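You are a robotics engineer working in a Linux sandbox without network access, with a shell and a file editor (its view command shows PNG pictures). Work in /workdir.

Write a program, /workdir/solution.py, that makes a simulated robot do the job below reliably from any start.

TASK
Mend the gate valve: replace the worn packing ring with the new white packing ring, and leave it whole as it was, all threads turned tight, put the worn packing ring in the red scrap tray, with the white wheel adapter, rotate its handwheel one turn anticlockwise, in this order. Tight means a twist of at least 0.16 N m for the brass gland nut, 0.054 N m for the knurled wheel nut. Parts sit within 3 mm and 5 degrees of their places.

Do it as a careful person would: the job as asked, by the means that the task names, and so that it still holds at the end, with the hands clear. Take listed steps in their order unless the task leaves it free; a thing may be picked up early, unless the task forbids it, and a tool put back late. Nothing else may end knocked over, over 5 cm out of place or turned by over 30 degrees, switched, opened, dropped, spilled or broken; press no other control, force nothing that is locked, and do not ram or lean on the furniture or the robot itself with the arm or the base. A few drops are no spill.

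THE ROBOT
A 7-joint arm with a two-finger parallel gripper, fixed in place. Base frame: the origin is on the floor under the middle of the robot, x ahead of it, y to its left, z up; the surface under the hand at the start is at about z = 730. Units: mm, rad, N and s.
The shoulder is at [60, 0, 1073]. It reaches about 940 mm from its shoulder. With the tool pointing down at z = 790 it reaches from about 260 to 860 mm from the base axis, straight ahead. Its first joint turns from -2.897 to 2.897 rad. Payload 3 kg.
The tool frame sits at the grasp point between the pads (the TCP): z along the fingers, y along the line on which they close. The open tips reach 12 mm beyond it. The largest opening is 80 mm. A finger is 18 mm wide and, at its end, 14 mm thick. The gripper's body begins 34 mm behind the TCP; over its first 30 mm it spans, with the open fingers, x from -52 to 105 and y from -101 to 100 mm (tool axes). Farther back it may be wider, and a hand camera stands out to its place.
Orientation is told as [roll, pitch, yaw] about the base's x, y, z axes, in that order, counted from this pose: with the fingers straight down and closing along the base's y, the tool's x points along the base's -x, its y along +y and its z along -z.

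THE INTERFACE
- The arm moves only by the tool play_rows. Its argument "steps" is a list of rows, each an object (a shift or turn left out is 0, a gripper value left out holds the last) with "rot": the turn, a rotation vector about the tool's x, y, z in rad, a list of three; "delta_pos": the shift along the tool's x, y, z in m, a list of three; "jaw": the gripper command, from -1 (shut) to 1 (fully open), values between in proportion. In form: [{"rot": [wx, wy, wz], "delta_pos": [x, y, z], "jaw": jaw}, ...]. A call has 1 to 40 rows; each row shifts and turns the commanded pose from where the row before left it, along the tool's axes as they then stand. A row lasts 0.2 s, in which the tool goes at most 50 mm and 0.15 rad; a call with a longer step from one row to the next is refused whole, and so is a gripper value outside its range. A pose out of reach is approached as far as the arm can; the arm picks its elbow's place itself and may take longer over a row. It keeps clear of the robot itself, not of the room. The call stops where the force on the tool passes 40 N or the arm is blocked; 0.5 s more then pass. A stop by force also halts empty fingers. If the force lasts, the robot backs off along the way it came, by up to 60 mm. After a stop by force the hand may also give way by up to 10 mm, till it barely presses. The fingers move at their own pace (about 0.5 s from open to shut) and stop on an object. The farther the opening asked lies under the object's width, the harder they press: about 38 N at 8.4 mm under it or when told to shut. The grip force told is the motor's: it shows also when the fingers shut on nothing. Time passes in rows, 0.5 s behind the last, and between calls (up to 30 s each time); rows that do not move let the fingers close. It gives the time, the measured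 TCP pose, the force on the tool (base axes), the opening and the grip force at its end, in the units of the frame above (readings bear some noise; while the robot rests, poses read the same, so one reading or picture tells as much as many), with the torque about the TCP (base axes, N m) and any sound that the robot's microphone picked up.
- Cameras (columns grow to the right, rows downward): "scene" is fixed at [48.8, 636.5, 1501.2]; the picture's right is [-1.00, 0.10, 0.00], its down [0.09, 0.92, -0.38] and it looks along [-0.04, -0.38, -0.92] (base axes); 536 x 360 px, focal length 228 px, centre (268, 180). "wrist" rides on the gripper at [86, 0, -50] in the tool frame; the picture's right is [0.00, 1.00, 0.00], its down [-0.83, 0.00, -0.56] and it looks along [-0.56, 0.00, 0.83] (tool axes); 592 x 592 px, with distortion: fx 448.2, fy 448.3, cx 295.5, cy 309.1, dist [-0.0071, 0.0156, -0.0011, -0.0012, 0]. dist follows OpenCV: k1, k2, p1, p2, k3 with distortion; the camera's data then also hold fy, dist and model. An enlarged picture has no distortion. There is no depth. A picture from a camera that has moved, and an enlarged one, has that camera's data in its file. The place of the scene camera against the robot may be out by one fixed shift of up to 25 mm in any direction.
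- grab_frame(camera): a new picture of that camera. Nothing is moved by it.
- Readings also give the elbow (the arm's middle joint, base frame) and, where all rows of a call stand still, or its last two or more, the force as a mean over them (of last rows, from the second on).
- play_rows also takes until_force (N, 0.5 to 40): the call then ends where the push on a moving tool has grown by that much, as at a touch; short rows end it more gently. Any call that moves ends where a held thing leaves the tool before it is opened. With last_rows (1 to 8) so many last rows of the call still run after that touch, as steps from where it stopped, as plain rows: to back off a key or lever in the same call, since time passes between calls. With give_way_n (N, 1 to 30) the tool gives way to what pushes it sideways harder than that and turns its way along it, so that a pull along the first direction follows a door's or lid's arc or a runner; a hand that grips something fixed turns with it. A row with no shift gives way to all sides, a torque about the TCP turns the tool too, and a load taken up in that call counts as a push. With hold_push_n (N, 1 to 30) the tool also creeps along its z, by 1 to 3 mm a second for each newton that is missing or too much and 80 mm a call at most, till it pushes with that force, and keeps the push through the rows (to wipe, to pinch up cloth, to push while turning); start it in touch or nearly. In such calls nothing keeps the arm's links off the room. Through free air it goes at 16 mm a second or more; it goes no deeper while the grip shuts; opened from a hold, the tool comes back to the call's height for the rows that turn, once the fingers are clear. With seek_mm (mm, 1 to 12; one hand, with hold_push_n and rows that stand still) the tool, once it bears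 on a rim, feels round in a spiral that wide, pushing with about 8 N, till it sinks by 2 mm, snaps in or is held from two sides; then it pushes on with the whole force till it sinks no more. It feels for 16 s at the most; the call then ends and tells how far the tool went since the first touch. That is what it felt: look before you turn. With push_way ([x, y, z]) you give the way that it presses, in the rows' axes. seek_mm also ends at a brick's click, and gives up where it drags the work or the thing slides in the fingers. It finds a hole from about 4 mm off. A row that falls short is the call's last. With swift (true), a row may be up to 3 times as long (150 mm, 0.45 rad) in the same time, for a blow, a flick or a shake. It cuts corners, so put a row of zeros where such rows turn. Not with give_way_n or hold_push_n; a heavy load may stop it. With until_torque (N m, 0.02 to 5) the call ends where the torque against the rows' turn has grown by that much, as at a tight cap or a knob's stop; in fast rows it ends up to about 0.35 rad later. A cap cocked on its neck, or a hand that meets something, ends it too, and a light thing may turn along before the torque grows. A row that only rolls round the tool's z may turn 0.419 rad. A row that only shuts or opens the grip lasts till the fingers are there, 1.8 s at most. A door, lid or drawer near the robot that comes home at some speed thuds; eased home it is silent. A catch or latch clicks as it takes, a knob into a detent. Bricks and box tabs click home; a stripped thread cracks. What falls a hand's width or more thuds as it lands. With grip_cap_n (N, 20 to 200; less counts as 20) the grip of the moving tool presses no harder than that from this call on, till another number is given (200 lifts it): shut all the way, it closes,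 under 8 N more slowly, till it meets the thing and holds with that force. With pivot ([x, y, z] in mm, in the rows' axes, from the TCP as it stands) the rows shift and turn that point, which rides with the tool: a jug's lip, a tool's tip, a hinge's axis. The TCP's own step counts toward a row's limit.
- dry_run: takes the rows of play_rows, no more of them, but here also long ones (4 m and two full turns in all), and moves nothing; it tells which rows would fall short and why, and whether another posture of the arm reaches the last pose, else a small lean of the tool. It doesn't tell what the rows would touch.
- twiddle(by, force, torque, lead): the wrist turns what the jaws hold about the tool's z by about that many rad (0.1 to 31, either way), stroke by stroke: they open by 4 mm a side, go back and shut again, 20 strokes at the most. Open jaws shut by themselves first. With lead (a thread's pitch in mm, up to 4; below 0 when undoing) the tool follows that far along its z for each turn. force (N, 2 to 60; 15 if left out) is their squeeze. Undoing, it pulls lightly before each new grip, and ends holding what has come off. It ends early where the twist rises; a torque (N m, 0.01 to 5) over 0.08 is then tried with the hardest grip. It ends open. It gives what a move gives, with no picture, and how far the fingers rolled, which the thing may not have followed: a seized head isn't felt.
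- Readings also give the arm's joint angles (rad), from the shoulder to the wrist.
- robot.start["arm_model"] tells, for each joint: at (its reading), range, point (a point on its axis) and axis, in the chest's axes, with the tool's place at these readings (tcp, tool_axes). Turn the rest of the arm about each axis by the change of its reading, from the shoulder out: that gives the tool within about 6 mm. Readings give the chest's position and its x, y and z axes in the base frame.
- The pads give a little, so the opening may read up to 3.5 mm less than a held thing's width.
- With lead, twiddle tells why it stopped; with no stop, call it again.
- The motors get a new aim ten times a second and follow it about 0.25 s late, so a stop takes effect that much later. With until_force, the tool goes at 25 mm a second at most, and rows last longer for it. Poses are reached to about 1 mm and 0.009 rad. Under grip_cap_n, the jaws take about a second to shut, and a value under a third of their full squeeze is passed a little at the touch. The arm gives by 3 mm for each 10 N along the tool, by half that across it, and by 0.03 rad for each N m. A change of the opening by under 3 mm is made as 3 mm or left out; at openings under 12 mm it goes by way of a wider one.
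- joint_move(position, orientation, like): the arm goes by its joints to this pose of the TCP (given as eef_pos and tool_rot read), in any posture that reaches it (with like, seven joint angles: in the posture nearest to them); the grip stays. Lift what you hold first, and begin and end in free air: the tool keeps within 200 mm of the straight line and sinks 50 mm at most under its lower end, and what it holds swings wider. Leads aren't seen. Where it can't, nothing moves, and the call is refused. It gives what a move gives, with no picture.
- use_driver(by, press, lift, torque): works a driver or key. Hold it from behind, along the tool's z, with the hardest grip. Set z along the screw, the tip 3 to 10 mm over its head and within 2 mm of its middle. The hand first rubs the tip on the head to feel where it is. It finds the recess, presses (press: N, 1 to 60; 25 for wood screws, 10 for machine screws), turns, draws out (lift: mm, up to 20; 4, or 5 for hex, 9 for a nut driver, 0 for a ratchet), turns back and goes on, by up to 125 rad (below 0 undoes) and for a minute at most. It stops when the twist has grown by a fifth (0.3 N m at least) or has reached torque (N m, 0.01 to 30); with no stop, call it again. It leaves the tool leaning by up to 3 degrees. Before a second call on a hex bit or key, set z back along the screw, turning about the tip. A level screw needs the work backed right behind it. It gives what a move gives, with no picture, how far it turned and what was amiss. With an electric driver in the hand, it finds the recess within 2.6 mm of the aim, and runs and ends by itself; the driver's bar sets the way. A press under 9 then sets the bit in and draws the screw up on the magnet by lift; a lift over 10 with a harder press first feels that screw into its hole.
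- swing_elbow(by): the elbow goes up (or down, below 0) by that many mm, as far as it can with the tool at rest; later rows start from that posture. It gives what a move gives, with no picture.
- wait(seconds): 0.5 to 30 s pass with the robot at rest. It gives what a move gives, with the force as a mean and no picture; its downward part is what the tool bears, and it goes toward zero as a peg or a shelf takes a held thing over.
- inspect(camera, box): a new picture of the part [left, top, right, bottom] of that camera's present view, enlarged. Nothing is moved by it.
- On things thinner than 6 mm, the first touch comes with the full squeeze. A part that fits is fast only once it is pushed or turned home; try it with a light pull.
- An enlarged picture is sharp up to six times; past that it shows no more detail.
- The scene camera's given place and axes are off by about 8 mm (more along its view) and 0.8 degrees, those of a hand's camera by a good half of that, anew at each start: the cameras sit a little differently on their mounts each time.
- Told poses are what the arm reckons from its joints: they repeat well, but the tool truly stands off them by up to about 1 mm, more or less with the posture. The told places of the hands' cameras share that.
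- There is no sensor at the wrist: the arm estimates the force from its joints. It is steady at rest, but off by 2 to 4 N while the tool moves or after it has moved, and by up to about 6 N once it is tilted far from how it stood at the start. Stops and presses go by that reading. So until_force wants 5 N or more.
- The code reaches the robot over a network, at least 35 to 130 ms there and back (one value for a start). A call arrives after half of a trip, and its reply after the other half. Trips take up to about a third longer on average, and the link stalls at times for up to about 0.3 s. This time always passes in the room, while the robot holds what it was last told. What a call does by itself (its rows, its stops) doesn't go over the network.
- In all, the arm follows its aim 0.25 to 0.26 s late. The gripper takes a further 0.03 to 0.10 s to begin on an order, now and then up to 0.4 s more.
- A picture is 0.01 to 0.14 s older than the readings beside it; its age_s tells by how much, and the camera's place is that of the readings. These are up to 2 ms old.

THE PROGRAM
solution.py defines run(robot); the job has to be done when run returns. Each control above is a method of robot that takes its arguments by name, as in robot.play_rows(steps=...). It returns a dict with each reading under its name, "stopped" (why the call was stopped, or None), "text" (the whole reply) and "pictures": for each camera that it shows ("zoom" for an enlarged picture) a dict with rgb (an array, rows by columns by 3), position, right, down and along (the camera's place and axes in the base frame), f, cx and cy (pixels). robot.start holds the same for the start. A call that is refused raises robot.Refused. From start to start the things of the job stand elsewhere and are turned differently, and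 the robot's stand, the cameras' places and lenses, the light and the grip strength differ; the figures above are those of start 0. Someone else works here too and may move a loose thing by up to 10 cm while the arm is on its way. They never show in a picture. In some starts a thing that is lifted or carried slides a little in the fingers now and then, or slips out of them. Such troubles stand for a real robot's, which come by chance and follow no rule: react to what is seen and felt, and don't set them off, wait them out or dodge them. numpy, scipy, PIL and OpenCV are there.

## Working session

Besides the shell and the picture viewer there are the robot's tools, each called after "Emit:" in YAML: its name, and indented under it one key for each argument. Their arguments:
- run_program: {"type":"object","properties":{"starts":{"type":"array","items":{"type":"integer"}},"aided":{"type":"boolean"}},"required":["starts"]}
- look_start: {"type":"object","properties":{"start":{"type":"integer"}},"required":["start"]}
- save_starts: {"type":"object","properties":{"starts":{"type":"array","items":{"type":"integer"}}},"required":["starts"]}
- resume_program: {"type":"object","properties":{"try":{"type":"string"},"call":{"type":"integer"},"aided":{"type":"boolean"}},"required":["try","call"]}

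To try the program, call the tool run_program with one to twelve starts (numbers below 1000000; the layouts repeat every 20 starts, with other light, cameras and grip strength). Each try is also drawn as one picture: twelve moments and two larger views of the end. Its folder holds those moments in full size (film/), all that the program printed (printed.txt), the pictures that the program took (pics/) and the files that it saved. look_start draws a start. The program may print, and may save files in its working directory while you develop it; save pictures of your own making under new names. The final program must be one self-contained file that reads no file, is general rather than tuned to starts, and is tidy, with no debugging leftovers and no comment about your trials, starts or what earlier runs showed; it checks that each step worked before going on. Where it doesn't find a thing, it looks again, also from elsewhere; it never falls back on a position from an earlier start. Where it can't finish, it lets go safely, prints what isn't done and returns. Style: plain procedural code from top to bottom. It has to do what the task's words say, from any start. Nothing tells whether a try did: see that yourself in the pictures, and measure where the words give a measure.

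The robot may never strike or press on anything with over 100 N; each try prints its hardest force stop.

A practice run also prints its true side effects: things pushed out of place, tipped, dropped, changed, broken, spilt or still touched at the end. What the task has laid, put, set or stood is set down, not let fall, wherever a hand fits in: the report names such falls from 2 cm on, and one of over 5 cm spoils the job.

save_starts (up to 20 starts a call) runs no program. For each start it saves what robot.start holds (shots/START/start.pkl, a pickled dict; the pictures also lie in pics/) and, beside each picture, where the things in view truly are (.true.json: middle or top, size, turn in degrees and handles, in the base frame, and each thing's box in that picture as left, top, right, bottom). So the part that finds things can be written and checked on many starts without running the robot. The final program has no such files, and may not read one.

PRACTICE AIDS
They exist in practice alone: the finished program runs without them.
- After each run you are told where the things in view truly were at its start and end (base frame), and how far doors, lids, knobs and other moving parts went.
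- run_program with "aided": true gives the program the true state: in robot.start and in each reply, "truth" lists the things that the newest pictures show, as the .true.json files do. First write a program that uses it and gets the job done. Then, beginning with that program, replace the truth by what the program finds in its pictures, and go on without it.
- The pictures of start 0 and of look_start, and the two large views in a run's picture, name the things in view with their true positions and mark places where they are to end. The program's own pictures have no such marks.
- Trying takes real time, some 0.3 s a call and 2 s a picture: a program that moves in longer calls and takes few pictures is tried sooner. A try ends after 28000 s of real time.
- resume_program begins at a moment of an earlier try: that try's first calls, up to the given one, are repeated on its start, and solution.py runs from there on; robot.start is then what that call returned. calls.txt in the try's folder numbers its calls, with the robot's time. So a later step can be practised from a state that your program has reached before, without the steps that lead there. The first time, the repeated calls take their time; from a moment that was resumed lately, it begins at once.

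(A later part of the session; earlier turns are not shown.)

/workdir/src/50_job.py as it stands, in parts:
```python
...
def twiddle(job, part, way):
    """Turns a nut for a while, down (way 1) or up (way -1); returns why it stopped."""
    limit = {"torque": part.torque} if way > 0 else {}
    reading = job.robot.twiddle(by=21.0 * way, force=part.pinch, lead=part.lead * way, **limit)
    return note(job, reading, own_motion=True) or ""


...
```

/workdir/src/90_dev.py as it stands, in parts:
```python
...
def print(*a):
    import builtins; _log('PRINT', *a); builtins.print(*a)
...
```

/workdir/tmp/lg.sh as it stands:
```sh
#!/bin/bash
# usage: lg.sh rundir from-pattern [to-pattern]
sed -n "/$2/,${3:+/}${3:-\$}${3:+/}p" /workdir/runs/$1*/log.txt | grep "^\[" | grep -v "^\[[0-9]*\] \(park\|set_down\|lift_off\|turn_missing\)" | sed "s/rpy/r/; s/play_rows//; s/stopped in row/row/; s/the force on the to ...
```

Emit:
run_program:
  starts: [8,2,28,4,15,9]
  aided: true

```text
start 8: the program ran to its end; ended at 230 s after 74 calls; force stops 0; side effects: wheel nut is still touched; picture: runs/020_start8/film.png
truly, at the start (base frame, mm): white packing ring middle [187.0, 612.0, 748.0], turned -45.0 degrees; red practice handwheel middle [364.0, 407.0, 855.0], turned -45.0 degrees; knurled wheel nut middle [364.0, 407.0, 866.0], turned -45.0 degrees; red scrap tray top [393.0, 606.0, 734.0], turned -10.0 degrees; white wheel adapter middle [534.0, 508.0, 760.0], turned 17.0 degrees
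truly, at the end (base frame, mm): white packing ring middle [187.0, 612.0, 748.0], turned -45.0 degrees; brass gland nut middle [364.0, 407.0, 824.0], turned -45.0 degrees; red practice handwheel middle [364.0, 407.0, 855.0], turned -45.0 degrees; knurled wheel nut middle [364.0, 406.0, 874.0], turned 176.0 degrees; red scrap tray top [393.0, 606.0, 734.0], turned -10.0 degrees; white wheel adapter middle [534.0, 508.0, 760.0], turned 17.0 degrees; brass valve stem middle [364.0, 407.0, 839.0], turned to 0.1 degrees (shut 0.0, open 1440.0); red scrap tray middle [393.0, 606.0, 743.0], turned -10.0 degrees; leaflet middle [632.0, 661.0, 863.0], turned -48.0 degrees
truly, parts that move: brass valve stem turns from 0 (shut) to 1440 (open) degrees: -0 at the start, -0 to 0.1 on the way, 0.1 at the end
end

start 2: the program ran to its end; ended at 205 s after 69 calls; force stops 0; side effects: wheel nut is still touched; picture: runs/020_start2/film.png
truly, at the start (base frame, mm): white packing ring middle [187.0, 753.0, 748.0], turned -45.0 degrees; brass gland nut middle [364.0, 548.0, 824.0], turned -45.0 degrees; red practice handwheel middle [364.0, 548.0, 855.0], turned -45.0 degrees; knurled wheel nut middle [364.0, 548.0, 866.0], turned -45.0 degrees; red scrap tray top [155.0, 586.0, 734.0], turned 147.0 degrees; white wheel adapter middle [597.0, 516.0, 760.0], turned 27.0 degrees; brass valve stem middle [364.0, 548.0, 839.0], turned to -0.0 degrees (shut 0.0, open 1440.0)
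truly, at the end (base frame, mm): white packing ring middle [187.0, 753.0, 748.0], turned -45.0 degrees; brass gland nut middle [364.0, 548.0, 824.0], turned -45.0 degrees; red practice handwheel middle [364.0, 548.0, 855.0], turned -45.0 degrees; knurled wheel nut middle [364.0, 548.0, 873.0], turned 54.0 degrees; red scrap tray top [155.0, 586.0, 734.0], turned 147.0 degrees; white wheel adapter middle [597.0, 516.0, 760.0], turned 27.0 degrees; brass valve stem middle [364.0, 548.0, 839.0], turned to 0.1 degrees (shut 0.0, open 1440.0); red scrap tray middle [155.0, 586.0, 743.0], turned 147.0 degrees; leaflet middle [554.0, 843.0, 863.0], turned -56.0 degrees
truly, parts that move: brass valve stem turns from 0 (shut) to 1440 (open) degrees: -0 at the start, -0 to 0.1 on the way, 0.1 at the end
end

start 28: the program ran to its end; ended at 231 s after 70 calls; force stops 0; side effects: wheel nut is still touched; picture: runs/020_start28/film.png
truly, at the start (base frame, mm): white packing ring middle [187.0, 612.0, 748.0], turned -45.0 degrees; brass gland nut middle [364.0, 407.0, 824.0], turned -45.0 degrees; red practice handwheel middle [364.0, 407.0, 855.0], turned -45.0 degrees; knurled wheel nut middle [364.0, 407.0, 866.0], turned -45.0 degrees; red scrap tray top [393.0, 606.0, 734.0], turned -10.0 degrees; white wheel adapter middle [534.0, 508.0, 760.0], turned 17.0 degrees; brass valve stem middle [364.0, 407.0, 839.0], turned to -0.0 degrees (shut 0.0, open 1440.0); red scrap tray middle [393.0, 606.0, 743.0], turned -10.0 degrees; leaflet middle [632.0, 661.0, 863.0], turned -48.0 degrees
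truly, at the end (base frame, mm): white packing ring middle [187.0, 612.0, 748.0], turned -45.0 degrees; brass gland nut middle [364.0, 407.0, 824.0], turned -45.0 degrees; red practice handwheel middle [364.0, 407.0, 855.0], turned -45.0 degrees; knurled wheel nut middle [364.0, 407.0, 874.0], turned 173.0 degrees; red scrap tray top [393.0, 606.0, 734.0], turned -10.0 degrees; white wheel adapter middle [534.0, 508.0, 760.0], turned 17.0 degrees; brass valve stem middle [364.0, 407.0, 839.0], turned to 0.1 degrees (shut 0.0, open 1440.0); red scrap tray middle [393.0, 606.0, 743.0], turned -10.0 degrees; leaflet middle [632.0, 661.0, 863.0], turned -48.0 degrees
truly, parts that move: brass valve stem turns from 0 (shut) to 1440 (open) degrees: -0 at the start, -0 to 0.1 on the way, 0.1 at the end
end

start 4: the program ran to its end; ended at 220 s after 76 calls; force stops 0; side effects: wheel nut is still touched; picture: runs/020_start4/film.png
truly, at the start (base frame, mm): white packing ring middle [222.0, 718.0, 748.0], turned -45.0 degrees; brass gland nut middle [399.0, 513.0, 824.0], turned -45.0 degrees; red practice handwheel middle [399.0, 513.0, 855.0], turned -45.0 degrees; knurled wheel nut middle [399.0, 513.0, 866.0], turned -45.0 degrees; red scrap tray top [262.0, 830.0, 734.0], turned 122.0 degrees; white wheel adapter middle [599.0, 523.0, 760.0], turned 27.0 degrees
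truly, at the end (base frame, mm): brass gland nut middle [399.0, 513.0, 824.0], turned -45.0 degrees; red practice handwheel middle [399.0, 513.0, 855.0], turned -45.0 degrees; knurled wheel nut middle [399.0, 513.0, 875.0], turned 48.0 degrees; red scrap tray top [262.0, 830.0, 734.0], turned 122.0 degrees; white wheel adapter middle [599.0, 523.0, 760.0], turned 27.0 degrees; brass valve stem middle [399.0, 513.0, 839.0], turned to 0.1 degrees (shut 0.0, open 1440.0); red scrap tray middle [262.0, 830.0, 743.0], turned 122.0 degrees
truly, parts that move: brass valve stem turns from 0 (shut) to 1440 (open) degrees: -0 at the start, -0 to 0.1 on the way, 0.1 at the end
end

start 15: the program ran to its end; ended at 218 s after 71 calls; force stops 0; side effects: wheel nut is still touched; picture: runs/020_start15/film.png
truly, at the start (base frame, mm): white packing ring middle [152.0, 718.0, 748.0], turned -45.0 degrees; red practice handwheel middle [329.0, 513.0, 855.0], turned -45.0 degrees; knurled wheel nut middle [329.0, 513.0, 866.0], turned -45.0 degrees; red scrap tray top [370.0, 684.0, 734.0], turned -89.0 degrees; white wheel adapter middle [660.0, 367.0, 760.0], turned 160.0 degrees
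truly, at the end (base frame, mm): white packing ring middle [152.0, 718.0, 748.0], turned -45.0 degrees; brass gland nut middle [329.0, 513.0, 824.0], turned -45.0 degrees; red practice handwheel middle [329.0, 513.0, 855.0], turned -45.0 degrees; knurled wheel nut middle [328.0, 513.0, 874.0], turned 66.0 degrees; red scrap tray top [370.0, 684.0, 734.0], turned -89.0 degrees; white wheel adapter middle [660.0, 367.0, 760.0], turned 160.0 degrees; brass valve stem middle [329.0, 513.0, 839.0], turned to 0.0 degrees (shut 0.0, open 1440.0); red scrap tray middle [370.0, 684.0, 743.0], turned -89.0 degrees; leaflet middle [534.0, 832.0, 863.0], turned -47.0 degrees
truly, parts that move: brass valve stem turns from 0 (shut) to 1440 (open) degrees: -0 at the start, -0 to -0 on the way, 0 at the end
end

start 9: the program ran to its end; ended at 224 s after 73 calls; force stops 0; side effects: wheel nut is still touched; picture: runs/020_start9/film.png
truly, at the start (base frame, mm): white packing ring middle [187.0, 541.0, 748.0], turned -45.0 degrees; brass gland nut middle [364.0, 336.0, 824.0], turned -45.0 degrees; red practice handwheel middle [364.0, 336.0, 855.0], turned -45.0 degrees; knurled wheel nut middle [364.0, 336.0, 866.0], turned -45.0 degrees; red scrap tray top [341.0, 548.0, 734.0], turned 3.0 degrees; white wheel adapter middle [607.0, 139.0, 760.0], turned 6.0 degrees; red scrap tray middle [341.0, 548.0, 743.0], turned 3.0 degrees
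truly, at the end (base frame, mm): brass gland nut middle [364.0, 336.0, 824.0], turned -45.0 degrees; red practice handwheel middle [364.0, 336.0, 855.0], turned -45.0 degrees; knurled wheel nut middle [364.0, 336.0, 873.0], turned 49.0 degrees; white wheel adapter middle [607.0, 139.0, 760.0], turned 6.0 degrees; brass valve stem middle [364.0, 336.0, 839.0], turned to 0.1 degrees (shut 0.0, open 1440.0); red scrap tray middle [341.0, 548.0, 743.0], turned 3.0 degrees; leaflet middle [671.0, 532.0, 863.0], turned -53.0 degrees
truly, parts that move: brass valve stem turns from 0 (shut) to 1440 (open) degrees: -0 at the start, -0 to 0.1 on the way, 0.1 at the end
end
```

```bash
cd /workdir; tmp/lg.sh 020_start8 "before"; tmp/lg.sh 020_start9 "before" | grep after; for s in 2 4 15 9; do tmp/lg.sh 020_start$s "match" "before" | grep -v "mount\|match nut"; echo; done; sed -n 40,56p runs/019_start8/calls.txt; ls runs/019_start8/film
```

```text
[56] before [(red pract, -45.0, 850.0), (knurled w, -45.0, 859.0)] [-0.0]
[57] twiddle {by: -2.6, force: 20, lead: -1.0} t 75.5 [363.4, 406.1, 876.5] [0.0, 0.002, -2.756] F [-0.8, 0.7, 1.4] Tz -0.02 w 27.7 -2.601 2 [ 0.4 0.2 0.5 2.4 -0.2 0.6 -2.4] stop: 
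[58] after [(red pract, -45.0, 850.0), (knurled w, 95.0, 860.0)] [0.0]
[59] twiddle {by: -2.6, force: 20, lead: -1.0} t 92.9 [364.1, 406.5, 876.7] [-0.004, 0.003, -2.265] F [-0.4, 0.3, 0.5] Tz -0.01 w 27.4 -2.601 2 [ 0.3 0.3 0.6 2.4 -0.3 0.6 -2.9] stop: 
[60] after [(red pract, -45.0, 850.0), (knurled w, -117.0, 860.0)] [0.0]
[61] twiddle {by: -2.6, force: 20, lead: -1.0} t 110.0 [364.0, 406.2, 876.7] [-0.009, 0.0, -1.775] F [0.3, 1.1, -0.7] Tz -0.05 w 28.3 -2.601 2 [ 0.1 0.3 0.8 2.4 -0.4 0.6 -3.3] stop: 
[62] after [(red pract, -45.0, 850.0), (knurled w, 33.0, 860.0)] [0.0]
[63] twiddle {by: -2.6, force: 20, lead: -1.0} t 136.3 [364.0, 406.4, 876.9] [-0.004, -0.01, -2.314] F [-0.3, 1.7, -0.3] Tz -0.16 w 28.3 -2.601 3 [ 0.1 0.3 0.8 2.4 -0.4 0.6 -2.8] stop: 
[64] after [(red pract, -45.0, 850.0), (knurled w, 180.0, 860.0)] [0.0]
[65] twiddle {by: -2.6, force: 20, lead: -1.0} t 153.3 [364.0, 406.9, 877.3] [-0.005, -0.005, -1.824] F [-1.2, -0.1, -0.9] Tz 0.07 w 27.7 -2.601 2 [ 0. 0.3 0.9 2.3 -0.5 0.6 -3.2] stop: 
[66] after [(red pract, -45.0, 850.0), (knurled w, -32.0, 861.0)] [0.0]
[67] twiddle {by: -2.6, force: 20, lead: -1.0} t 170.3 [364.1, 406.2, 877.8] [-0.007, -0.002, -1.327] F [0.5, 0.4, -0.2] Tz -0.09 w 27.4 -2.601 2 [-0.1 0.4 1. 2.3 -0.6 0.7 -3.6] stop: 
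[68] after [(red pract, -45.0, 850.0), (knurled w, 117.0, 861.0)] [0.0]
[69] twiddle {by: -2.6, force: 20, lead: -1.0} t 197.6 [363.8, 406.3, 878.5] [-0.002, -0.005, -1.869] F [-1.4, 1.2, -0.3] Tz -0.01 w 28.3 -2.601 3 [-0.1 0.4 1. 2.3 -0.5 0.6 -3.1] stop: 
[70] after [(red pract, -45.0, 850.0), (knurled w, -93.0, 861.0)] [0.1]
[71] twiddle {by: -2.6, force: 20, lead: -1.0} t 214.9 [363.7, 406.0, 878.7] [-0.001, -0.005, -1.382] F [0.6, 0.0, 0.6] Tz 0.05 w 28.1 -2.601 2 [-0.2 0.5 1.1 2.3 -0.7 0.7 -3.5] stop: 
[72] after [(red pract, -45.0, 850.0), (knurled w, 56.0, 862.0)] [0.1]
[73] twiddle {by: -2.6, force: 20, lead: -1.0} t 230.1 [364.2, 405.9, 884.1] [0.0, -0.003, -1.386] F [-0.5, 0.1, -1.8] Tz -0.21 w 16.7 -2.112 2 [-0.2 0.5 1.1 2.3 -0.7 0.7 -3.5] stop: it has come off its thread and is still held
[74] after [(red pract, -45.0, 850.0), (knurled w, 176.0, 867.0)] [0.1]
[74] PRINT end
[74] {: 38, grab_frame: 23, inspect: 26, twiddle: 190}
[59] after [(red pract, -45.0, 850.0), (knurled w, 89.0, 859.0)] [0.0]
[61] after [(red pract, -45.0, 850.0), (knurled w, -122.0, 860.0)] [0.0]
[63] after [(red pract, -45.0, 850.0), (knurled w, 28.0, 860.0)] [0.0]
[65] after [(red pract, -45.0, 850.0), (knurled w, 179.0, 860.0)] [0.1]
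[67] after [(red pract, -45.0, 850.0), (knurled w, -37.0, 861.0)] [0.1]
[69] after [(red pract, -45.0, 850.0), (knurled w, 112.0, 861.0)] [0.1]
[71] after [(red pract, -45.0, 850.0), (knurled w, -100.0, 861.0)] [0.1]
[73] after [(red pract, -45.0, 850.0), (knurled w, 49.0, 866.0)] [0.1]
[3] match crown score 0.81 [360.79 555.02 862.88] d [-2.25 -3.6 3.88] r [ 0. 0. 15.6] (TRUE, [364.0, 548.0], [850.0, 861.0], -45.0, 0)
[27] match plate score 0.47 [363.08 548.24 742.07] d [0. 0. 0.] r [ 0. 0. -45.5] 
[27] survey
[30] match adapter score 0.83 [595.43 516.58 788.93] d [ 2.4 0.82 -1.14] r [ 0. 0. 27.] (TRUE, [597.0, 516.0], [730.0, 790.0], 27.0, 0)
[31] match tray score 0.45 [153.59 590.2 746.63] d [-0.67 6.12 -9.44] r [ 0. 0. 146.9] (TRUE, [155.0, 586.0], [730.0, 756.0], 147.0, 0)
[32] match tray score 0.22 [436.53 613.13 740.59] d [ 12.76 9.45 -15.48] r [ 0. 0. 12.3] (TRUE, [155.0, 586.0], [730.0, 756.0], 147.0, 0)
[33] match new score 0.17 [217.24 735.82 753.85] d [ 0.37 -0.17 1.78] r [0. 0. 0.] (TRUE, [187.0, 753.0], [744.0, 752.0], -45.0, 0)
[38] match tray score 0.70 [154.67 588.5 752.45] d [ 1.42 -4.53 -3.62] r [ 0. 0. 147.] (TRUE, [155.0, 586.0], [730.0, 756.0], 147.0, 0)
[39] match new score 0.90 [184.99 754.05 751.52] d [ 0.13 0.72 -0.55] r [0. 0. 0.] (TRUE, [187.0, 753.0], [744.0, 752.0], -45.0, 0)
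[39] map_bench 
[53] before [(red pract, -45.0, 850.0), (knurled w, -45.0, 859.0)] [-0.0]
[3] match crown score 0.88 [361.48 409.89 855.29] d [ 0.81 2.92 -3.71] r [ 0. 0. 14.7] (TRUE, [364.0, 407.0], [850.0, 861.0], -45.0, 0) 
[27] match plate score 0.64 [364.23 406.64 742.86] d [0. 0. 0.] r [ 0. 0. -45.] 
[27] survey
[30] match adapter score 0.79 [535.02 506.43 790.25] d [ 1.5 3.58 -0.6 ] r [ 0. 0. 16.1] (TRUE, [534.0, 508.0], [730.0, 790.0], 17.0, 0)
[31] match tray score 0.90 [389.79 597.47 761.47] d [-0.66 -1.98 4.62] r [ 0. 0. 169.6] (TRUE, [393.0, 606.0], [730.0, 756.0], -10.0, 0)
[32] match new score 0.17 [219.78 598.24 743.45] d [-1.16 7.01 -9.41] r [0. 0. 0.] (TRUE, [187.0, 612.0], [744.0, 752.0], -45.0, 0)
[37] match new score 0.93 [187.57 611.27 752.42] d [ 0.38 1.03 -0.44] r [0. 0. 0.] (TRUE, [187.0, 612.0], [744.0, 752.0], -45.0, 0)
[37] map_bench 
[52] before [(red pract, -45.0, 850.0), (knurled w, -45.0, 859.0)] [-0.0]

[4] match crown score 0.23 [206.52 657.91 857.85] d [ 1.21 0.57 -1.15] r [0. 0. 6.9] (TRUE, [399.0, 513.0], [850.0, 861.0], -45.0, 0)
[9] match crown score 0.79 [401.75 511.96 856.17] d [ 2.44 1.35 -2.83] r [ 0. 0. 15.5] (TRUE, [399.0, 513.0], [850.0, 861.0], -45.0, 0)
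[33] match plate score 0.56 [399.38 513.14 742.13] d [0. 0. 0.] r [ 0. 0. -45.1] 
[33] survey
[36] match adapter score 0.85 [599.1 524.54 790.5 ] d [0.16 0.89 0.37] r [ 0. 0. 28.] (TRUE, [599.0, 523.0], [730.0, 790.0], 27.0, 0)
[37] match tray score 0.37 [473.07 542.45 772.46] d [-6.44 -6.69 16.33] r [ 0. 0. 136.3] 
[38] match new score 0.26 [226.43 679.86 746.72] d [-0.97 4.73 -5.41] r [0. 0. 0.] (TRUE, [222.0, 718.0], [744.0, 752.0], -45.0, 0)
[39] match new score 0.18 [253.03 713.89 738.21] d [ -0.48 14.82 -13.93] r [0. 0. 0.] (TRUE, [222.0, 718.0], [744.0, 752.0], -45.0, 0)
[44] match tray score 0.90 [262.61 832.91 751.38] d [ 5.97 11.56 -4.75] r [ 0. 0. 122.] (TRUE, [262.0, 830.0], [730.0, 756.0], 122.0, 0)
[45] match new score 0.93 [221.78 717.95 752.11] d [ 0.21 0.79 -0.02] r [0. 0. 0.] (TRUE, [222.0, 718.0], [744.0, 752.0], -45.0, 0)
[45] map_bench 
[60] before [(red pract, -45.0, 850.0), (knurled w, -45.0, 859.0)] [-0.0]

[5] match crown score 0.80 [328.48 519.62 850.76] d [ 5.95 9.5 -8.24] r [ 0. 0. 14.6] (TRUE, [329.0, 513.0], [850.0, 861.0], -45.0, 0) 
[29] match plate score 0.55 [328.44 512.87 742.59] d [0. 0. 0.] r [ 0. 0. -44.9] 
[29] survey
[32] match adapter score 0.26 [580.07 690.66 796.62] d [-8.36 -1.61 6.03] r [ 0. 0. 137.8] (TRUE, [660.0, 367.0], [730.0, 790.0], 160.0, 0)
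[33] match adapter score 0.35 [201.56 622.19 788.14] d [-1.31 0.49 -2.45] r [ 0. 0. 134.6] (TRUE, [660.0, 367.0], [730.0, 790.0], 160.0, 0)
[34] match adapter score 0.33 [530.71 739.69 793.77] d [-4.81 -2.98 3.18] r [ 0. 0. 100.] (TRUE, [660.0, 367.0], [730.0, 790.0], 160.0, 0)
[35] match tray score 0.83 [366.9 679.79 758.18] d [-2.43 -1.42 1.59] r [ 0. 0. 91.3] (TRUE, [370.0, 684.0], [730.0, 756.0], -89.0, 0)
[36] match new score 0.25 [154.83 685.31 741.37] d [ -1.14 10.62 -11.22] r [0. 0. 0.] (TRUE, [152.0, 718.0], [744.0, 752.0], -45.0, 0)
[37] match new score 0.19 [181.41 705.65 747.68] d [-1.03 6.68 -4.9 ] r [0. 0. 0.] (TRUE, [152.0, 718.0], [744.0, 752.0], -45.0, 0)
[40] match adapter score 0.80 [661.19 368.39 787.5 ] d [ 2.13 0.92 -3.09] r [ 0. 0. 159.6] (TRUE, [660.0, 367.0], [730.0, 790.0], 160.0, 0)
[43] match new score 0.93 [150.57 717.88 752.31] d [ 0.05 0.85 -0.27] r [0. 0. 0.] (TRUE, [152.0, 718.0], [744.0, 752.0], -45.0, 0)
[43] map_bench 
[55] before [(red pract, -45.0, 850.0), (knurled w, -45.0, 859.0)] [-0.0]

[3] match crown score 0.81 [364.68 337.67 859.43] d [-0.65 0.34 0.43] r [ 0. 0. 15.3] (TRUE, [364.0, 336.0], [850.0, 861.0], -45.0, 0) 
[27] match plate score 0.61 [364.39 335.96 742.52] d [0. 0. 0.] r [ 0. 0. -45.7] 
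[27] survey
[30] match adapter score 0.43 [239.71 446.32 788.32] d [-1.93 1.83 -2.2 ] r [ 0. 0. 137.6] (TRUE, [607.0, 139.0], [730.0, 790.0], 6.0, 0)
[31] match adapter score 0.34 [472.58 208.75 788.32] d [-0.89 1.13 -2.2 ] r [ 0. 0. 132.2] (TRUE, [607.0, 139.0], [730.0, 790.0], 6.0, 0)
[32] match adapter score 0.22 [443.96 544.16 799.37] d [-4.31 1.38 8.85] r [ 0. 0. 126.5] (TRUE, [607.0, 139.0], [730.0, 790.0], 6.0, 0)
[33] match tray score 0.85 [342.33 539.8 762.83] d [ 0.46 -3.4 6.3 ] r [0. 0. 2.8] (TRUE, [341.0, 548.0], [730.0, 756.0], 3.0, 0)
[34] match new score 0.18 [222.06 508.88 766.44] d [ 1.54 -13.69 13.92] r [0. 0. 0.] 
[35] match new score 0.23 [194.38 512.69 734.34] d [ -1.26 13.92 -18.18] r [0. 0. 0.] 
[37] swing_elbow {by: 300} t 46.5 [496.1, 101.2, 1041.1] [0.0, 0.0, 0.773] F [1.6, 1.1, 0.2] Tz 0.02 w 79.9 [ 1. -0.4 -0.8 2.4 -0.3 1. -0.3] stop: 
[39] match adapter score 0.84 [607.39 138.57 791.69] d [0.36 1.26 1.17] r [0. 0. 8.2] (TRUE, [607.0, 139.0], [730.0, 790.0], 6.0, 0)
[42] match new score 0.81 [188.02 540.8 753.28] d [0.55 0.56 0.76] r [0. 0. 0.] (TRUE, [187.0, 541.0], [744.0, 752.0], -45.0, 0)
[42] map_bench 
[57] before [(red pract, -45.0, 850.0), (knurled w, -45.0, 859.0)] [-0.0]

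40 48.0 s grab_frame
41 48.2 s inspect
42 51.8 s play_rows
43 51.9 s inspect
44 54.0 s play_rows
45 54.8 s play_rows
46 55.6 s play_rows
47 56.5 s play_rows
48 57.3 s play_rows
49 58.2 s play_rows
50 59.6 s play_rows
51 121.5 s twiddle
52 173.1 s twiddle
53 173.9 s play_rows
54 175.2 s play_rows
55 175.3 s inspect
56 176.6 s play_rows
00_0s.png
01_25s.png
02_40s.png
03_121s.png
04_205s.png
05_241s.png
06_358s.png
07_420s.png
08_520s.png
09_710s.png
10_854s.png
11_1042s.png
```

```bash
cd /workdir && python3 - <<'EOF'
import cv2,numpy as np
T=[]
for f in ['02_40s','03_121s','04_205s']:
    im=cv2.imread(f'runs/019_start8/film/{f}.png'); print(im.shape); T.append(im)
cv2.imwrite('tmp/a.png',np.vstack(T))
EOF
ls runs/019_start8/pics | sed -n 30,70p | tr '\n' ' '
```

```text
(400, 640, 3)
(400, 640, 3)
(400, 640, 3)
030_zoom.png 032_zoom.json 032_zoom.png 035_wrist.json 035_wrist.png 037_wrist.json 037_wrist.png 038_zoom.json 038_zoom.png 039_zoom.json 039_zoom.png 040_zoom.json 040_zoom.png 041_zoom.json 041_zoom.png 042_zoom.json 042_zoom.png 045_wrist.json 045_wrist.png 048_wrist.json 048_wrist.png 049_zoom.json 049_zoom.png 051_zoom.json 051_zoom.png 067_zoom.json 067_zoom.png 072_wrist.json 072_wrist.png 078_zoom.json 078_zoom.png 092_zoom.json 092_zoom.png 108_zoom.json 108_zoom.png 111_wrist.json 111_wrist.png 118_zoom.json 118_zoom.png 131_zoom.json 131_zoom.png 
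```

View /workdir/tmp/a.png

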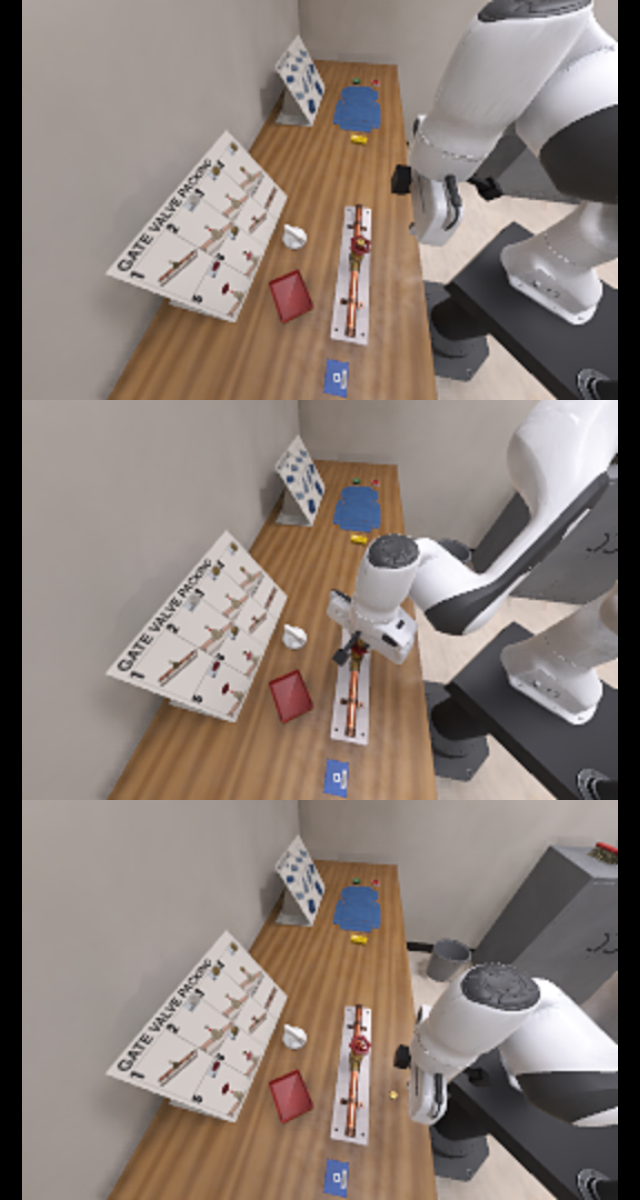

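```bash
cd /workdir && cat > solution.py <<'EOF'
def run(robot):
    def tru(tag):
        r = robot.grab_frame(camera='wrist')
        print(tag, [(x['name'][:9], x.get('yaw'), x.get('tilt'), x.get('foot_top_z', [0])[0]) for x in r['truth'] if 'handwheel' in x['name'] or 'knurled' in x['name']], [x['now'] for x in r['truth'] if 'now' in x and 'stem' in x['name']])
    tru('start')
    for k in range(5):
        r = robot.twiddle(by=-2.6, force=20, lead=-1.0); print(r['eef_pos'], r['tool_rot'], r['contact_force'], r['width'], r['stopped'], r.get('heard')); tru('after')
        if r['stopped']: break
EOF
```

```text
(no output)
```

Emit:
resume_program:
  try: "019_start8"
  call: 51
  aided: true

```text
start 8: the program ran to its end; ended at 146 s after 3 calls; force stops 0; side effects: wheel nut is still touched; picture: runs/021_start8/film.png
truly, at the start (base frame, mm): white packing ring middle [187.0, 612.0, 748.0], turned -45.0 degrees; red practice handwheel middle [364.0, 407.0, 855.0], turned -45.0 degrees; knurled wheel nut middle [364.0, 407.0, 866.0], turned -45.0 degrees; red scrap tray top [393.0, 606.0, 734.0], turned -10.0 degrees; white wheel adapter middle [534.0, 508.0, 760.0], turned 17.0 degrees
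truly, at the end (base frame, mm): white packing ring middle [187.0, 612.0, 748.0], turned -45.0 degrees; brass gland nut middle [364.0, 407.0, 824.0], turned -45.0 degrees; red practice handwheel middle [364.0, 407.0, 855.0], turned -45.0 degrees; knurled wheel nut middle [364.0, 407.0, 873.0], turned -35.0 degrees; red scrap tray top [393.0, 606.0, 734.0], turned -10.0 degrees; white wheel adapter middle [534.0, 508.0, 760.0], turned 17.0 degrees; brass valve stem middle [364.0, 407.0, 839.0], turned to 0.1 degrees (shut 0.0, open 1440.0); red scrap tray middle [393.0, 606.0, 743.0], turned -10.0 degrees; leaflet middle [632.0, 661.0, 863.0], turned -48.0 degrees
truly, parts that move: brass valve stem turns from 0 (shut) to 1440 (open) degrees: 0.1 at the start, 0.1 to 0.1 on the way, 0.1 at the end
start [('red pract', -45.0, 0, 850.0), ('knurled w', 176.0, 0, 861.0)] []
[363.5, 406.4, 883.3] [0.004, 0.009, -1.864] [-0.6, 1.1, -0.8] 16.7 it has come off its thread and is still held None
after [('red pract', -45.0, 0, 850.0), ('knurled w', -35.0, 0, 866.0)] [0.1]
```

```bash
cd /workdir && sed -i 's/by=-2.6/by=-3.3/; s/print(r\[.eef_pos.\]/print(r["time"], r["strokes"], r["fingers rolled"], r["eef_pos"]/' solution.py && cat solution.py
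```

```text
def run(robot):
    def tru(tag):
        r = robot.grab_frame(camera='wrist')
        print(tag, [(x['name'][:9], x.get('yaw'), x.get('tilt'), x.get('foot_top_z', [0])[0]) for x in r['truth'] if 'handwheel' in x['name'] or 'knurled' in x['name']], [x['now'] for x in r['truth'] if 'now' in x and 'stem' in x['name']])
    tru('start')
    for k in range(5):
        r = robot.twiddle(by=-3.3, force=20, lead=-1.0); print(r["time"], r["strokes"], r["fingers rolled"], r["eef_pos"], r['tool_rot'], r['contact_force'], r['width'], r['stopped'], r.get('heard')); tru('after')
        if r['stopped']: break
```

Emit:
resume_program:
  try: "019_start8"
  call: 51
  aided: true

```text
start 8: the program ran to its end; ended at 253 s after 11 calls; force stops 0; side effects: none; picture: runs/022_start8/film.png
truly, at the start (base frame, mm): white packing ring middle [187.0, 612.0, 748.0], turned -45.0 degrees; red practice handwheel middle [364.0, 407.0, 855.0], turned -45.0 degrees; knurled wheel nut middle [364.0, 407.0, 866.0], turned -45.0 degrees; red scrap tray top [393.0, 606.0, 734.0], turned -10.0 degrees; white wheel adapter middle [534.0, 508.0, 760.0], turned 17.0 degrees
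truly, at the end (base frame, mm): white packing ring middle [187.0, 612.0, 748.0], turned -45.0 degrees; brass gland nut middle [364.0, 407.0, 824.0], turned -45.0 degrees; red practice handwheel middle [364.0, 407.0, 855.0], turned -72.0 degrees; knurled wheel nut middle [364.0, 407.0, 869.0], turned -29.0 degrees; red scrap tray top [393.0, 606.0, 734.0], turned -10.0 degrees; white wheel adapter middle [534.0, 508.0, 760.0], turned 17.0 degrees; red scrap tray middle [393.0, 606.0, 743.0], turned -10.0 degrees; leaflet middle [632.0, 661.0, 863.0], turned -48.0 degrees
start [('red pract', -45.0, 0, 850.0), ('knurled w', 176.0, 0, 861.0)] []
151.8 3 -3.299 [363.9, 406.2, 878.8] [-0.005, 0.0, 1.962] [0.5, -0.1, 0.0] 27.7 None None
after [('red pract', -40.0, 0, 850.0), ('knurled w', 3.0, 0, 862.0)] []
180.0 4 -3.299 [364.2, 405.9, 878.7] [0.0, 0.003, 2.117] [-0.9, -0.2, -0.3] 27.7 None None
after [('red pract', 148.0, 0, 850.0), ('knurled w', -169.0, 0, 862.0)] []
202.0 3 -3.299 [363.9, 406.3, 879.1] [0.0, 0.007, 2.255] [-0.1, 0.5, -0.5] 27.7 None None
after [('red pract', -57.0, 0, 850.0), ('knurled w', -14.0, 0, 862.0)] []
231.1 4 -3.299 [364.2, 406.0, 879.3] [0.002, 0.01, 2.415] [-1.1, -0.1, -1.2] 27.7 None None
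after [('red pract', 128.0, 0, 850.0), ('knurled w', 171.0, 0, 862.0)] []
253.2 3 -3.299 [363.5, 406.6, 879.3] [0.002, 0.009, 2.552] [-0.1, 0.6, -0.5] 26.8 None None
after [('red pract', -72.0, 0, 850.0), ('knurled w', -29.0, 0, 862.0)] []
```

```bash
cd /workdir && cat > tmp/h.py <<'EOF'
import numpy as np
def run(robot):
    def tru(tag, r0):
        r = robot.inspect(camera='wrist', box=[200, 200, 400, 400])
        T = {x['name']: x for x in r['truth']}
        n, w = T.get('knurled wheel nut', {}), T.get('red practice handwheel', {})
        print(tag, r0['eef_pos'], r0['tool_rot'][2], 'F', r0['contact_force'], 'T', r0['ft_torque'][2], 'w', r0['width'], r0.get('heard') or '', (r0['stopped'] or '')[:30], 'nut', n.get('yaw'), n.get('tilt'), n.get('foot_top_z', [0])[0], 'wheel', w.get('yaw'))
    def turn(a, up=0.0, step=0.2, **k):
        n = int(abs(a) / step) + 1
        return robot.play_rows(steps=[dict(rot=[0, 0, -a / n], delta_pos=[0, 0, -up / 1000 / n])] * n, **k)
    def jaw(w, **k): return robot.play_rows(steps=[dict(jaw=w / 40 - 1)], **k)
EOF
cp tmp/h.py solution.py; cat >> solution.py <<'EOF'
    tru('back', turn(-4.2, step=0.4))
    tru('grip', jaw(0, grip_cap_n=20))
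    tru('t', turn(2.2, 0.35))
    for k in range(8): tru('t', turn(0.2, 0.03))
    tru('pull', turn(0, 2))
    tru('back', turn(-0.1))
    tru('pull', turn(0, 2))
EOF
```

```text
(no output)
```

Emit:
resume_program:
  try: "019_start8"
  call: 51
  aided: true

```text
start 8: the program ran to its end; ended at 142 s after 28 calls; force stops 0; side effects: wheel nut is still touched; picture: runs/023_start8/film.png
truly, at the start (base frame, mm): white packing ring middle [187.0, 612.0, 748.0], turned -45.0 degrees; red practice handwheel middle [364.0, 407.0, 855.0], turned -45.0 degrees; knurled wheel nut middle [364.0, 407.0, 866.0], turned -45.0 degrees; red scrap tray top [393.0, 606.0, 734.0], turned -10.0 degrees; white wheel adapter middle [534.0, 508.0, 760.0], turned 17.0 degrees
truly, at the end (base frame, mm): white packing ring middle [187.0, 612.0, 748.0], turned -45.0 degrees; brass gland nut middle [364.0, 407.0, 824.0], turned -45.0 degrees; red practice handwheel middle [364.0, 407.0, 855.0], turned -45.0 degrees; knurled wheel nut middle [364.0, 406.0, 872.0], turned 29.0 degrees; red scrap tray top [393.0, 606.0, 734.0], turned -10.0 degrees; white wheel adapter middle [534.0, 508.0, 760.0], turned 17.0 degrees; brass valve stem middle [364.0, 407.0, 839.0], turned to 0.1 degrees (shut 0.0, open 1440.0); red scrap tray middle [393.0, 606.0, 743.0], turned -10.0 degrees; leaflet middle [632.0, 661.0, 863.0], turned -48.0 degrees
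truly, parts that move: brass valve stem turns from 0 (shut) to 1440 (open) degrees: 0.1 at the start, 0.1 to 0.1 on the way, 0.1 at the end
back [363.9, 406.2, 877.7] 0.754 F [-0.9, 0.4, -1.3] T -0.03 w 27.7   nut 176.0 0 861.0 wheel -45.0
grip [363.9, 406.1, 877.7] 0.759 F [-0.4, 0.5, -1.1] T -0.02 w 17.3   nut 176.0 0 861.0 wheel -45.0
t [364.3, 406.3, 878.1] 2.96 F [-1.0, -0.4, 0.1] T -0.04 w 17.3   nut -58.0 0 862.0 wheel -45.0
t [364.3, 406.3, 878.1] -3.124 F [-1.2, 0.6, 0.2] T -0.04 w 17.3   nut -46.0 0 862.0 wheel -45.0
t [364.3, 406.5, 878.2] -2.925 F [-1.5, -0.6, -0.2] T -0.09 w 17.3   nut -35.0 0 862.0 wheel -45.0
t [364.1, 406.5, 878.1] -2.721 F [-0.1, 0.9, -0.6] T -0.18 w 17.3   nut -23.0 0 862.0 wheel -45.0
t [364.3, 406.4, 878.1] -2.522 F [-0.4, 0.4, -0.9] T -0.07 w 17.3   nut -12.0 0 862.0 wheel -45.0
t [364.1, 406.5, 878.1] -2.32 F [-1.0, -0.4, 0.3] T 0.01 w 17.3   nut 0.0 0 862.0 wheel -45.0
t [364.2, 406.6, 878.2] -2.124 F [0.5, 0.9, -0.3] T 0.0 w 17.3   nut 11.0 0 862.0 wheel -45.0
t [363.9, 406.7, 878.1] -1.925 F [-0.7, 0.7, -0.7] T -0.06 w 17.3   nut 22.0 0 862.0 wheel -45.0
t [364.0, 406.7, 878.2] -1.726 F [-0.3, 0.8, -0.5] T 0.02 w 17.3   nut 34.0 0 862.0 wheel -45.0
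pull [364.0, 406.6, 880.2] -1.726 F [-0.7, 0.0, -0.5] T -0.06 w 17.3   nut 34.0 0 864.0 wheel -45.0
back [364.0, 406.6, 879.9] -1.822 F [-1.0, 1.0, -1.2] T 0.04 w 17.3   nut 29.0 0 863.0 wheel -45.0
pull [363.9, 406.4, 881.7] -1.82 F [0.2, 1.2, -1.5] T 0.0 w 17.3   nut 29.0 0 865.0 wheel -45.0
```

```bash
cd /workdir && cp tmp/h.py solution.py; cat >> solution.py <<'EOF'
    turn(-4.2, step=0.4)
    jaw(0, grip_cap_n=20)
    tru('t', turn(2.0, -0.7))
    for k in range(4): tru('t', turn(0.5, 0.0))
    tru('pull', turn(0, 2.5))
    tru('back', turn(-0.15))
    tru('pull', turn(0, 2))
EOF
```

```text
(no output)
```

Emit:
resume_program:
  try: "019_start8"
  call: 51
  aided: true

```text
start 8: the program ran to its end; ended at 137 s after 18 calls; force stops 0; side effects: wheel nut is still touched; picture: runs/024_start8/film.png
truly, at the start (base frame, mm): white packing ring middle [187.0, 612.0, 748.0], turned -45.0 degrees; red practice handwheel middle [364.0, 407.0, 855.0], turned -45.0 degrees; knurled wheel nut middle [364.0, 407.0, 866.0], turned -45.0 degrees; red scrap tray top [393.0, 606.0, 734.0], turned -10.0 degrees; white wheel adapter middle [534.0, 508.0, 760.0], turned 17.0 degrees
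truly, at the end (base frame, mm): white packing ring middle [187.0, 612.0, 748.0], turned -45.0 degrees; brass gland nut middle [364.0, 407.0, 824.0], turned -45.0 degrees; red practice handwheel middle [364.0, 407.0, 855.0], turned -45.0 degrees; knurled wheel nut middle [364.0, 406.0, 871.0], turned 37.0 degrees; red scrap tray top [393.0, 606.0, 734.0], turned -10.0 degrees; white wheel adapter middle [534.0, 508.0, 760.0], turned 17.0 degrees; brass valve stem middle [364.0, 407.0, 839.0], turned to 0.1 degrees (shut 0.0, open 1440.0); red scrap tray middle [393.0, 606.0, 743.0], turned -10.0 degrees; leaflet middle [632.0, 661.0, 863.0], turned -48.0 degrees
truly, parts that move: brass valve stem turns from 0 (shut) to 1440 (open) degrees: 0.1 at the start, 0.1 to 0.1 on the way, 0.1 at the end
t [364.3, 406.2, 878.0] 2.768 F [-1.0, 0.3, 3.4] T 0.08 w 17.3   nut -69.0 0 862.0 wheel -45.0
t [364.3, 406.7, 878.1] -3.019 F [-0.9, 0.0, 1.8] T -0.04 w 17.3   nut -40.0 0 862.0 wheel -45.0
t [364.0, 406.7, 878.1] -2.519 F [-2.4, -0.4, 3.7] T -0.02 w 17.3   nut -11.0 0 862.0 wheel -45.0
t [363.9, 407.0, 878.1] -2.019 F [-1.1, 1.8, 3.4] T -0.11 w 17.3   nut 17.0 1 862.0 wheel -45.0
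t [364.2, 406.4, 878.4] -1.518 F [-1.0, 0.2, 5.0] T -0.07 w 17.3   nut 46.0 0 862.0 wheel -45.0
pull [363.8, 406.4, 878.9] -1.52 F [-1.6, 0.0, -0.5] T -0.07 w 17.3   nut 46.0 0 862.0 wheel -45.0
back [364.1, 406.5, 879.0] -1.672 F [-0.7, 0.3, -2.3] T 0.0 w 17.3   nut 37.0 0 862.0 wheel -45.0
pull [364.1, 406.4, 881.0] -1.672 F [0.4, 0.7, -1.5] T -0.04 w 17.3   nut 37.0 0 864.0 wheel -45.0
```

```bash
cd /workdir && cp tmp/h.py solution.py; cat >> solution.py <<'EOF'
    turn(-4.2, step=0.4)
    jaw(0, grip_cap_n=20)
    tru('fast', turn(3.1, 0.5, step=0.41))
    tru('open', jaw(27))
    turn(-2.0, step=0.4)
    tru('grip', jaw(0))
    tru('t', turn(0.5))
    tru('cw', turn(-0.2))
    tru('t', turn(0.5))
    tru('cw', turn(-0.6, -0.5))
    tru('t', turn(0.5))
    tru('t', turn(0.5))
    tru('side', robot.play_rows(steps=[dict(delta_pos=[0, 0.0012, 0])]))
    tru('t', turn(0.4))
    tru('t', turn(0.4))
    tru('pull', turn(0, 2.5))
    tru('back', turn(-0.15))
    tru('pull', turn(0, 2))
EOF
```

```text
(no output)
```

Emit:
resume_program:
  try: "019_start8"
  call: 51
  aided: true

```text
start 8: the program ran to its end; ended at 148 s after 33 calls; force stops 0; side effects: wheel nut is still touched; picture: runs/025_start8/film.png
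truly, at the start (base frame, mm): white packing ring middle [187.0, 612.0, 748.0], turned -45.0 degrees; red practice handwheel middle [364.0, 407.0, 855.0], turned -45.0 degrees; knurled wheel nut middle [364.0, 407.0, 866.0], turned -45.0 degrees; red scrap tray top [393.0, 606.0, 734.0], turned -10.0 degrees; white wheel adapter middle [534.0, 508.0, 760.0], turned 17.0 degrees
truly, at the end (base frame, mm): white packing ring middle [187.0, 612.0, 748.0], turned -45.0 degrees; brass gland nut middle [364.0, 407.0, 824.0], turned -45.0 degrees; red practice handwheel middle [364.0, 407.0, 855.0], turned -45.0 degrees; knurled wheel nut middle [364.0, 406.0, 872.0], turned 103.0 degrees; red scrap tray top [393.0, 606.0, 734.0], turned -10.0 degrees; white wheel adapter middle [534.0, 508.0, 760.0], turned 17.0 degrees; brass valve stem middle [364.0, 407.0, 839.0], turned to 0.1 degrees (shut 0.0, open 1440.0); red scrap tray middle [393.0, 606.0, 743.0], turned -10.0 degrees; leaflet middle [632.0, 661.0, 863.0], turned -48.0 degrees
truly, parts that move: brass valve stem turns from 0 (shut) to 1440 (open) degrees: 0.1 at the start, 0.1 to 0.1 on the way, 0.1 at the end
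fast [364.4, 406.5, 878.8] -2.421 F [-1.1, -0.1, -0.2] T -0.04 w 17.3   nut -6.0 0 862.0 wheel -45.0
open [364.4, 406.5, 878.7] -2.424 F [-1.4, -0.4, 0.3] T -0.03 w 27.2   nut -6.0 0 862.0 wheel -45.0
grip [364.1, 406.2, 878.7] 1.859 F [-1.3, 0.5, -0.6] T -0.06 w 16.7   nut -5.0 0 862.0 wheel -45.0
t [364.1, 406.1, 878.7] 2.36 F [-0.8, 0.8, 0.6] T -0.05 w 16.7   nut 24.0 0 862.0 wheel -45.0
cw [364.0, 406.2, 878.7] 2.161 F [-1.2, 0.4, -0.7] T -0.09 w 16.7   nut 13.0 0 862.0 wheel -45.0
t [363.8, 406.6, 879.1] 2.66 F [-1.3, -0.5, -0.4] T 0.06 w 16.7   nut 41.0 0 862.0 wheel -45.0
cw [364.1, 406.4, 878.8] 2.06 F [-0.1, -0.3, 2.9] T -0.12 w 16.7   nut 7.0 0 862.0 wheel -45.0
t [364.5, 406.7, 878.7] 2.555 F [-1.4, -0.3, 2.9] T -0.04 w 16.7   nut 36.0 0 862.0 wheel -45.0
t [364.3, 406.9, 878.8] 3.06 F [-0.8, -0.3, 3.5] T -0.03 w 16.7   nut 65.0 1 862.0 wheel -45.0
side [364.2, 405.9, 878.8] 3.061 F [-1.6, 1.8, 3.3] T -0.1 w 16.7   nut 65.0 0 862.0 wheel -45.0
t [364.0, 405.9, 878.8] -2.824 F [0.2, 2.0, 3.9] T 0.03 w 16.7   nut 88.0 0 862.0 wheel -45.0
t [364.1, 405.9, 878.8] -2.423 F [-1.3, 3.9, 1.3] T -0.08 w 16.7   nut 111.0 1 862.0 wheel -45.0
pull [363.9, 406.1, 880.3] -2.421 F [-0.8, 4.9, -0.6] T -0.14 w 16.7   nut 111.0 1 863.0 wheel -45.0
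back [363.7, 406.1, 880.3] -2.571 F [1.2, 4.4, -2.0] T -0.22 w 16.7   nut 102.0 1 863.0 wheel -45.0
pull [363.8, 405.5, 881.7] -2.569 F [-0.3, 6.0, -2.1] T -0.23 w 16.7   nut 103.0 1 864.0 wheel -45.0
```

```bash
cd /workdir && cp tmp/h.py solution.py; cat >> solution.py <<'EOF'
    r = robot.twiddle(by=-3.3, force=20, lead=-1.0); tru('tw', r); print(r['text'][-500:])
    turn(-1.2, step=0.4)
    tru('grip', jaw(0, grip_cap_n=20))
    tru('t', turn(0.2))
    tru('t', turn(0.2))
    tru('pull', turn(0, 2))
    tru('t', turn(0.2))
    tru('pull', turn(0, 2))
    tru('cw', turn(-0.15))
    tru('cw', turn(-0.3))
    tru('t', turn(0.6))
    tru('pull', turn(0, 2))
EOF
```

```text
(no output)
```

Emit:
resume_program:
  try: "019_start8"
  call: 51
  aided: true

```text
start 8: the program ran to its end; ended at 151 s after 23 calls; force stops 0; side effects: wheel nut is still touched; picture: runs/026_start8/film.png
truly, at the start (base frame, mm): white packing ring middle [187.0, 612.0, 748.0], turned -45.0 degrees; red practice handwheel middle [364.0, 407.0, 855.0], turned -45.0 degrees; knurled wheel nut middle [364.0, 407.0, 866.0], turned -45.0 degrees; red scrap tray top [393.0, 606.0, 734.0], turned -10.0 degrees; white wheel adapter middle [534.0, 508.0, 760.0], turned 17.0 degrees
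truly, at the end (base frame, mm): white packing ring middle [187.0, 612.0, 748.0], turned -45.0 degrees; brass gland nut middle [364.0, 407.0, 824.0], turned -45.0 degrees; red practice handwheel middle [364.0, 407.0, 855.0], turned -45.0 degrees; knurled wheel nut middle [364.0, 407.0, 880.0], turned -29.0 degrees; red scrap tray top [393.0, 606.0, 734.0], turned -10.0 degrees; white wheel adapter middle [534.0, 508.0, 760.0], turned 17.0 degrees; brass valve stem middle [364.0, 407.0, 839.0], turned to 0.1 degrees (shut 0.0, open 1440.0); red scrap tray middle [393.0, 606.0, 743.0], turned -10.0 degrees; leaflet middle [632.0, 661.0, 863.0], turned -48.0 degrees
truly, parts that move: brass valve stem turns from 0 (shut) to 1440 (open) degrees: 0.1 at the start, 0.1 to 0.1 on the way, 0.1 at the end
tw [363.7, 406.4, 883.6] -1.325 F [0.1, 0.3, -0.4] T -0.15 w 16.7  it has come off its thread and nut -3.0 0 867.0 wheel -45.0
time: 138.0
eef_pos: [363.7, 406.4, 883.6]
tool_rot: [0.005, 0.007, -1.325]
contact_force: [0.1, 0.3, -0.4]
ft_torque: [-0.01, 0.03, -0.15]
width: 16.7
grip_force: 19.6
joint angles: [-0.278, 0.518, 1.178, 2.332, -0.749, 0.735, -3.512]
elbow: [258.0, 23.0, 1332.0]
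chest position: [0.1, -0.1, 1073.0]
chest axes: [[1.0, 0.0, 0.0], [0.0, 1.0, 0.0], [0.0, 0.0, 1.0]]
fingers rolled: -3.159
strokes: 2
stopped: it has come off its thread and is still held
grip [363.8, 406.2, 883.8] -2.52 F [-0.8, 0.1, -1.4] T -0.13 w 16.7   nut -72.0 1 867.0 wheel -45.0
t [363.7, 406.2, 883.6] -2.323 F [-0.2, 0.6, -0.3] T 0.09 w 16.7   nut -61.0 0 867.0 wheel -45.0
t [363.8, 406.0, 883.4] -2.122 F [-0.8, 0.5, -0.3] T 0.06 w 16.7   nut -49.0 0 867.0 wheel -45.0
pull [363.6, 405.8, 885.5] -2.124 F [-1.1, -0.1, -1.0] T -0.06 w 16.7   nut -49.0 0 869.0 wheel -45.0
t [363.4, 406.1, 885.4] -1.921 F [-1.6, 0.5, -0.7] T -0.17 w 16.7   nut -38.0 0 869.0 wheel -45.0
pull [363.3, 406.1, 887.5] -1.923 F [-1.2, 0.2, -1.3] T -0.1 w 16.7   nut -38.0 0 871.0 wheel -45.0
cw [363.3, 406.0, 887.1] -2.075 F [-0.1, 0.1, -0.8] T -0.07 w 16.7   nut -46.0 0 870.0 wheel -45.0
cw [363.5, 406.1, 887.1] -2.368 F [-1.2, 0.7, -1.4] T -0.02 w 16.7   nut -63.0 0 870.0 wheel -45.0
t [364.1, 406.4, 887.2] -1.77 F [-1.2, 0.4, -0.9] T 0.07 w 16.7   nut -29.0 0 871.0 wheel -45.0
pull [363.6, 406.6, 889.2] -1.773 F [-1.3, 0.6, -1.1] T -0.07 w 16.7   nut -29.0 0 872.0 wheel -45.0
```

```bash
cd /workdir && tail -14 runs/022_start8/calls.txt; cp tmp/h.py solution.py; cat >> solution.py <<'EOF'
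    tru('0', turn(-1.2, step=0.4))
    tru('grip', jaw(0, grip_cap_n=20))
    tru('t', turn(0.2))
    tru('t', turn(0.2))
    tru('pull', turn(0, 2))
    tru('t', turn(0.2))
    tru('pull', turn(0, 2))
    tru('cw', turn(-0.15))
    tru('cw', turn(-0.3))
    tru('t', turn(0.6))
    tru('pull', turn(0, 2))
EOF
```

```text
49 58.2 s play_rows
50 59.6 s play_rows
51 121.5 s twiddle
52 121.6 s grab_frame
53 151.8 s twiddle
54 151.9 s grab_frame
55 180.0 s twiddle
56 180.1 s grab_frame
57 202.0 s twiddle
58 202.1 s grab_frame
59 231.1 s twiddle
60 231.2 s grab_frame
61 253.2 s twiddle
62 253.3 s grab_frame
```

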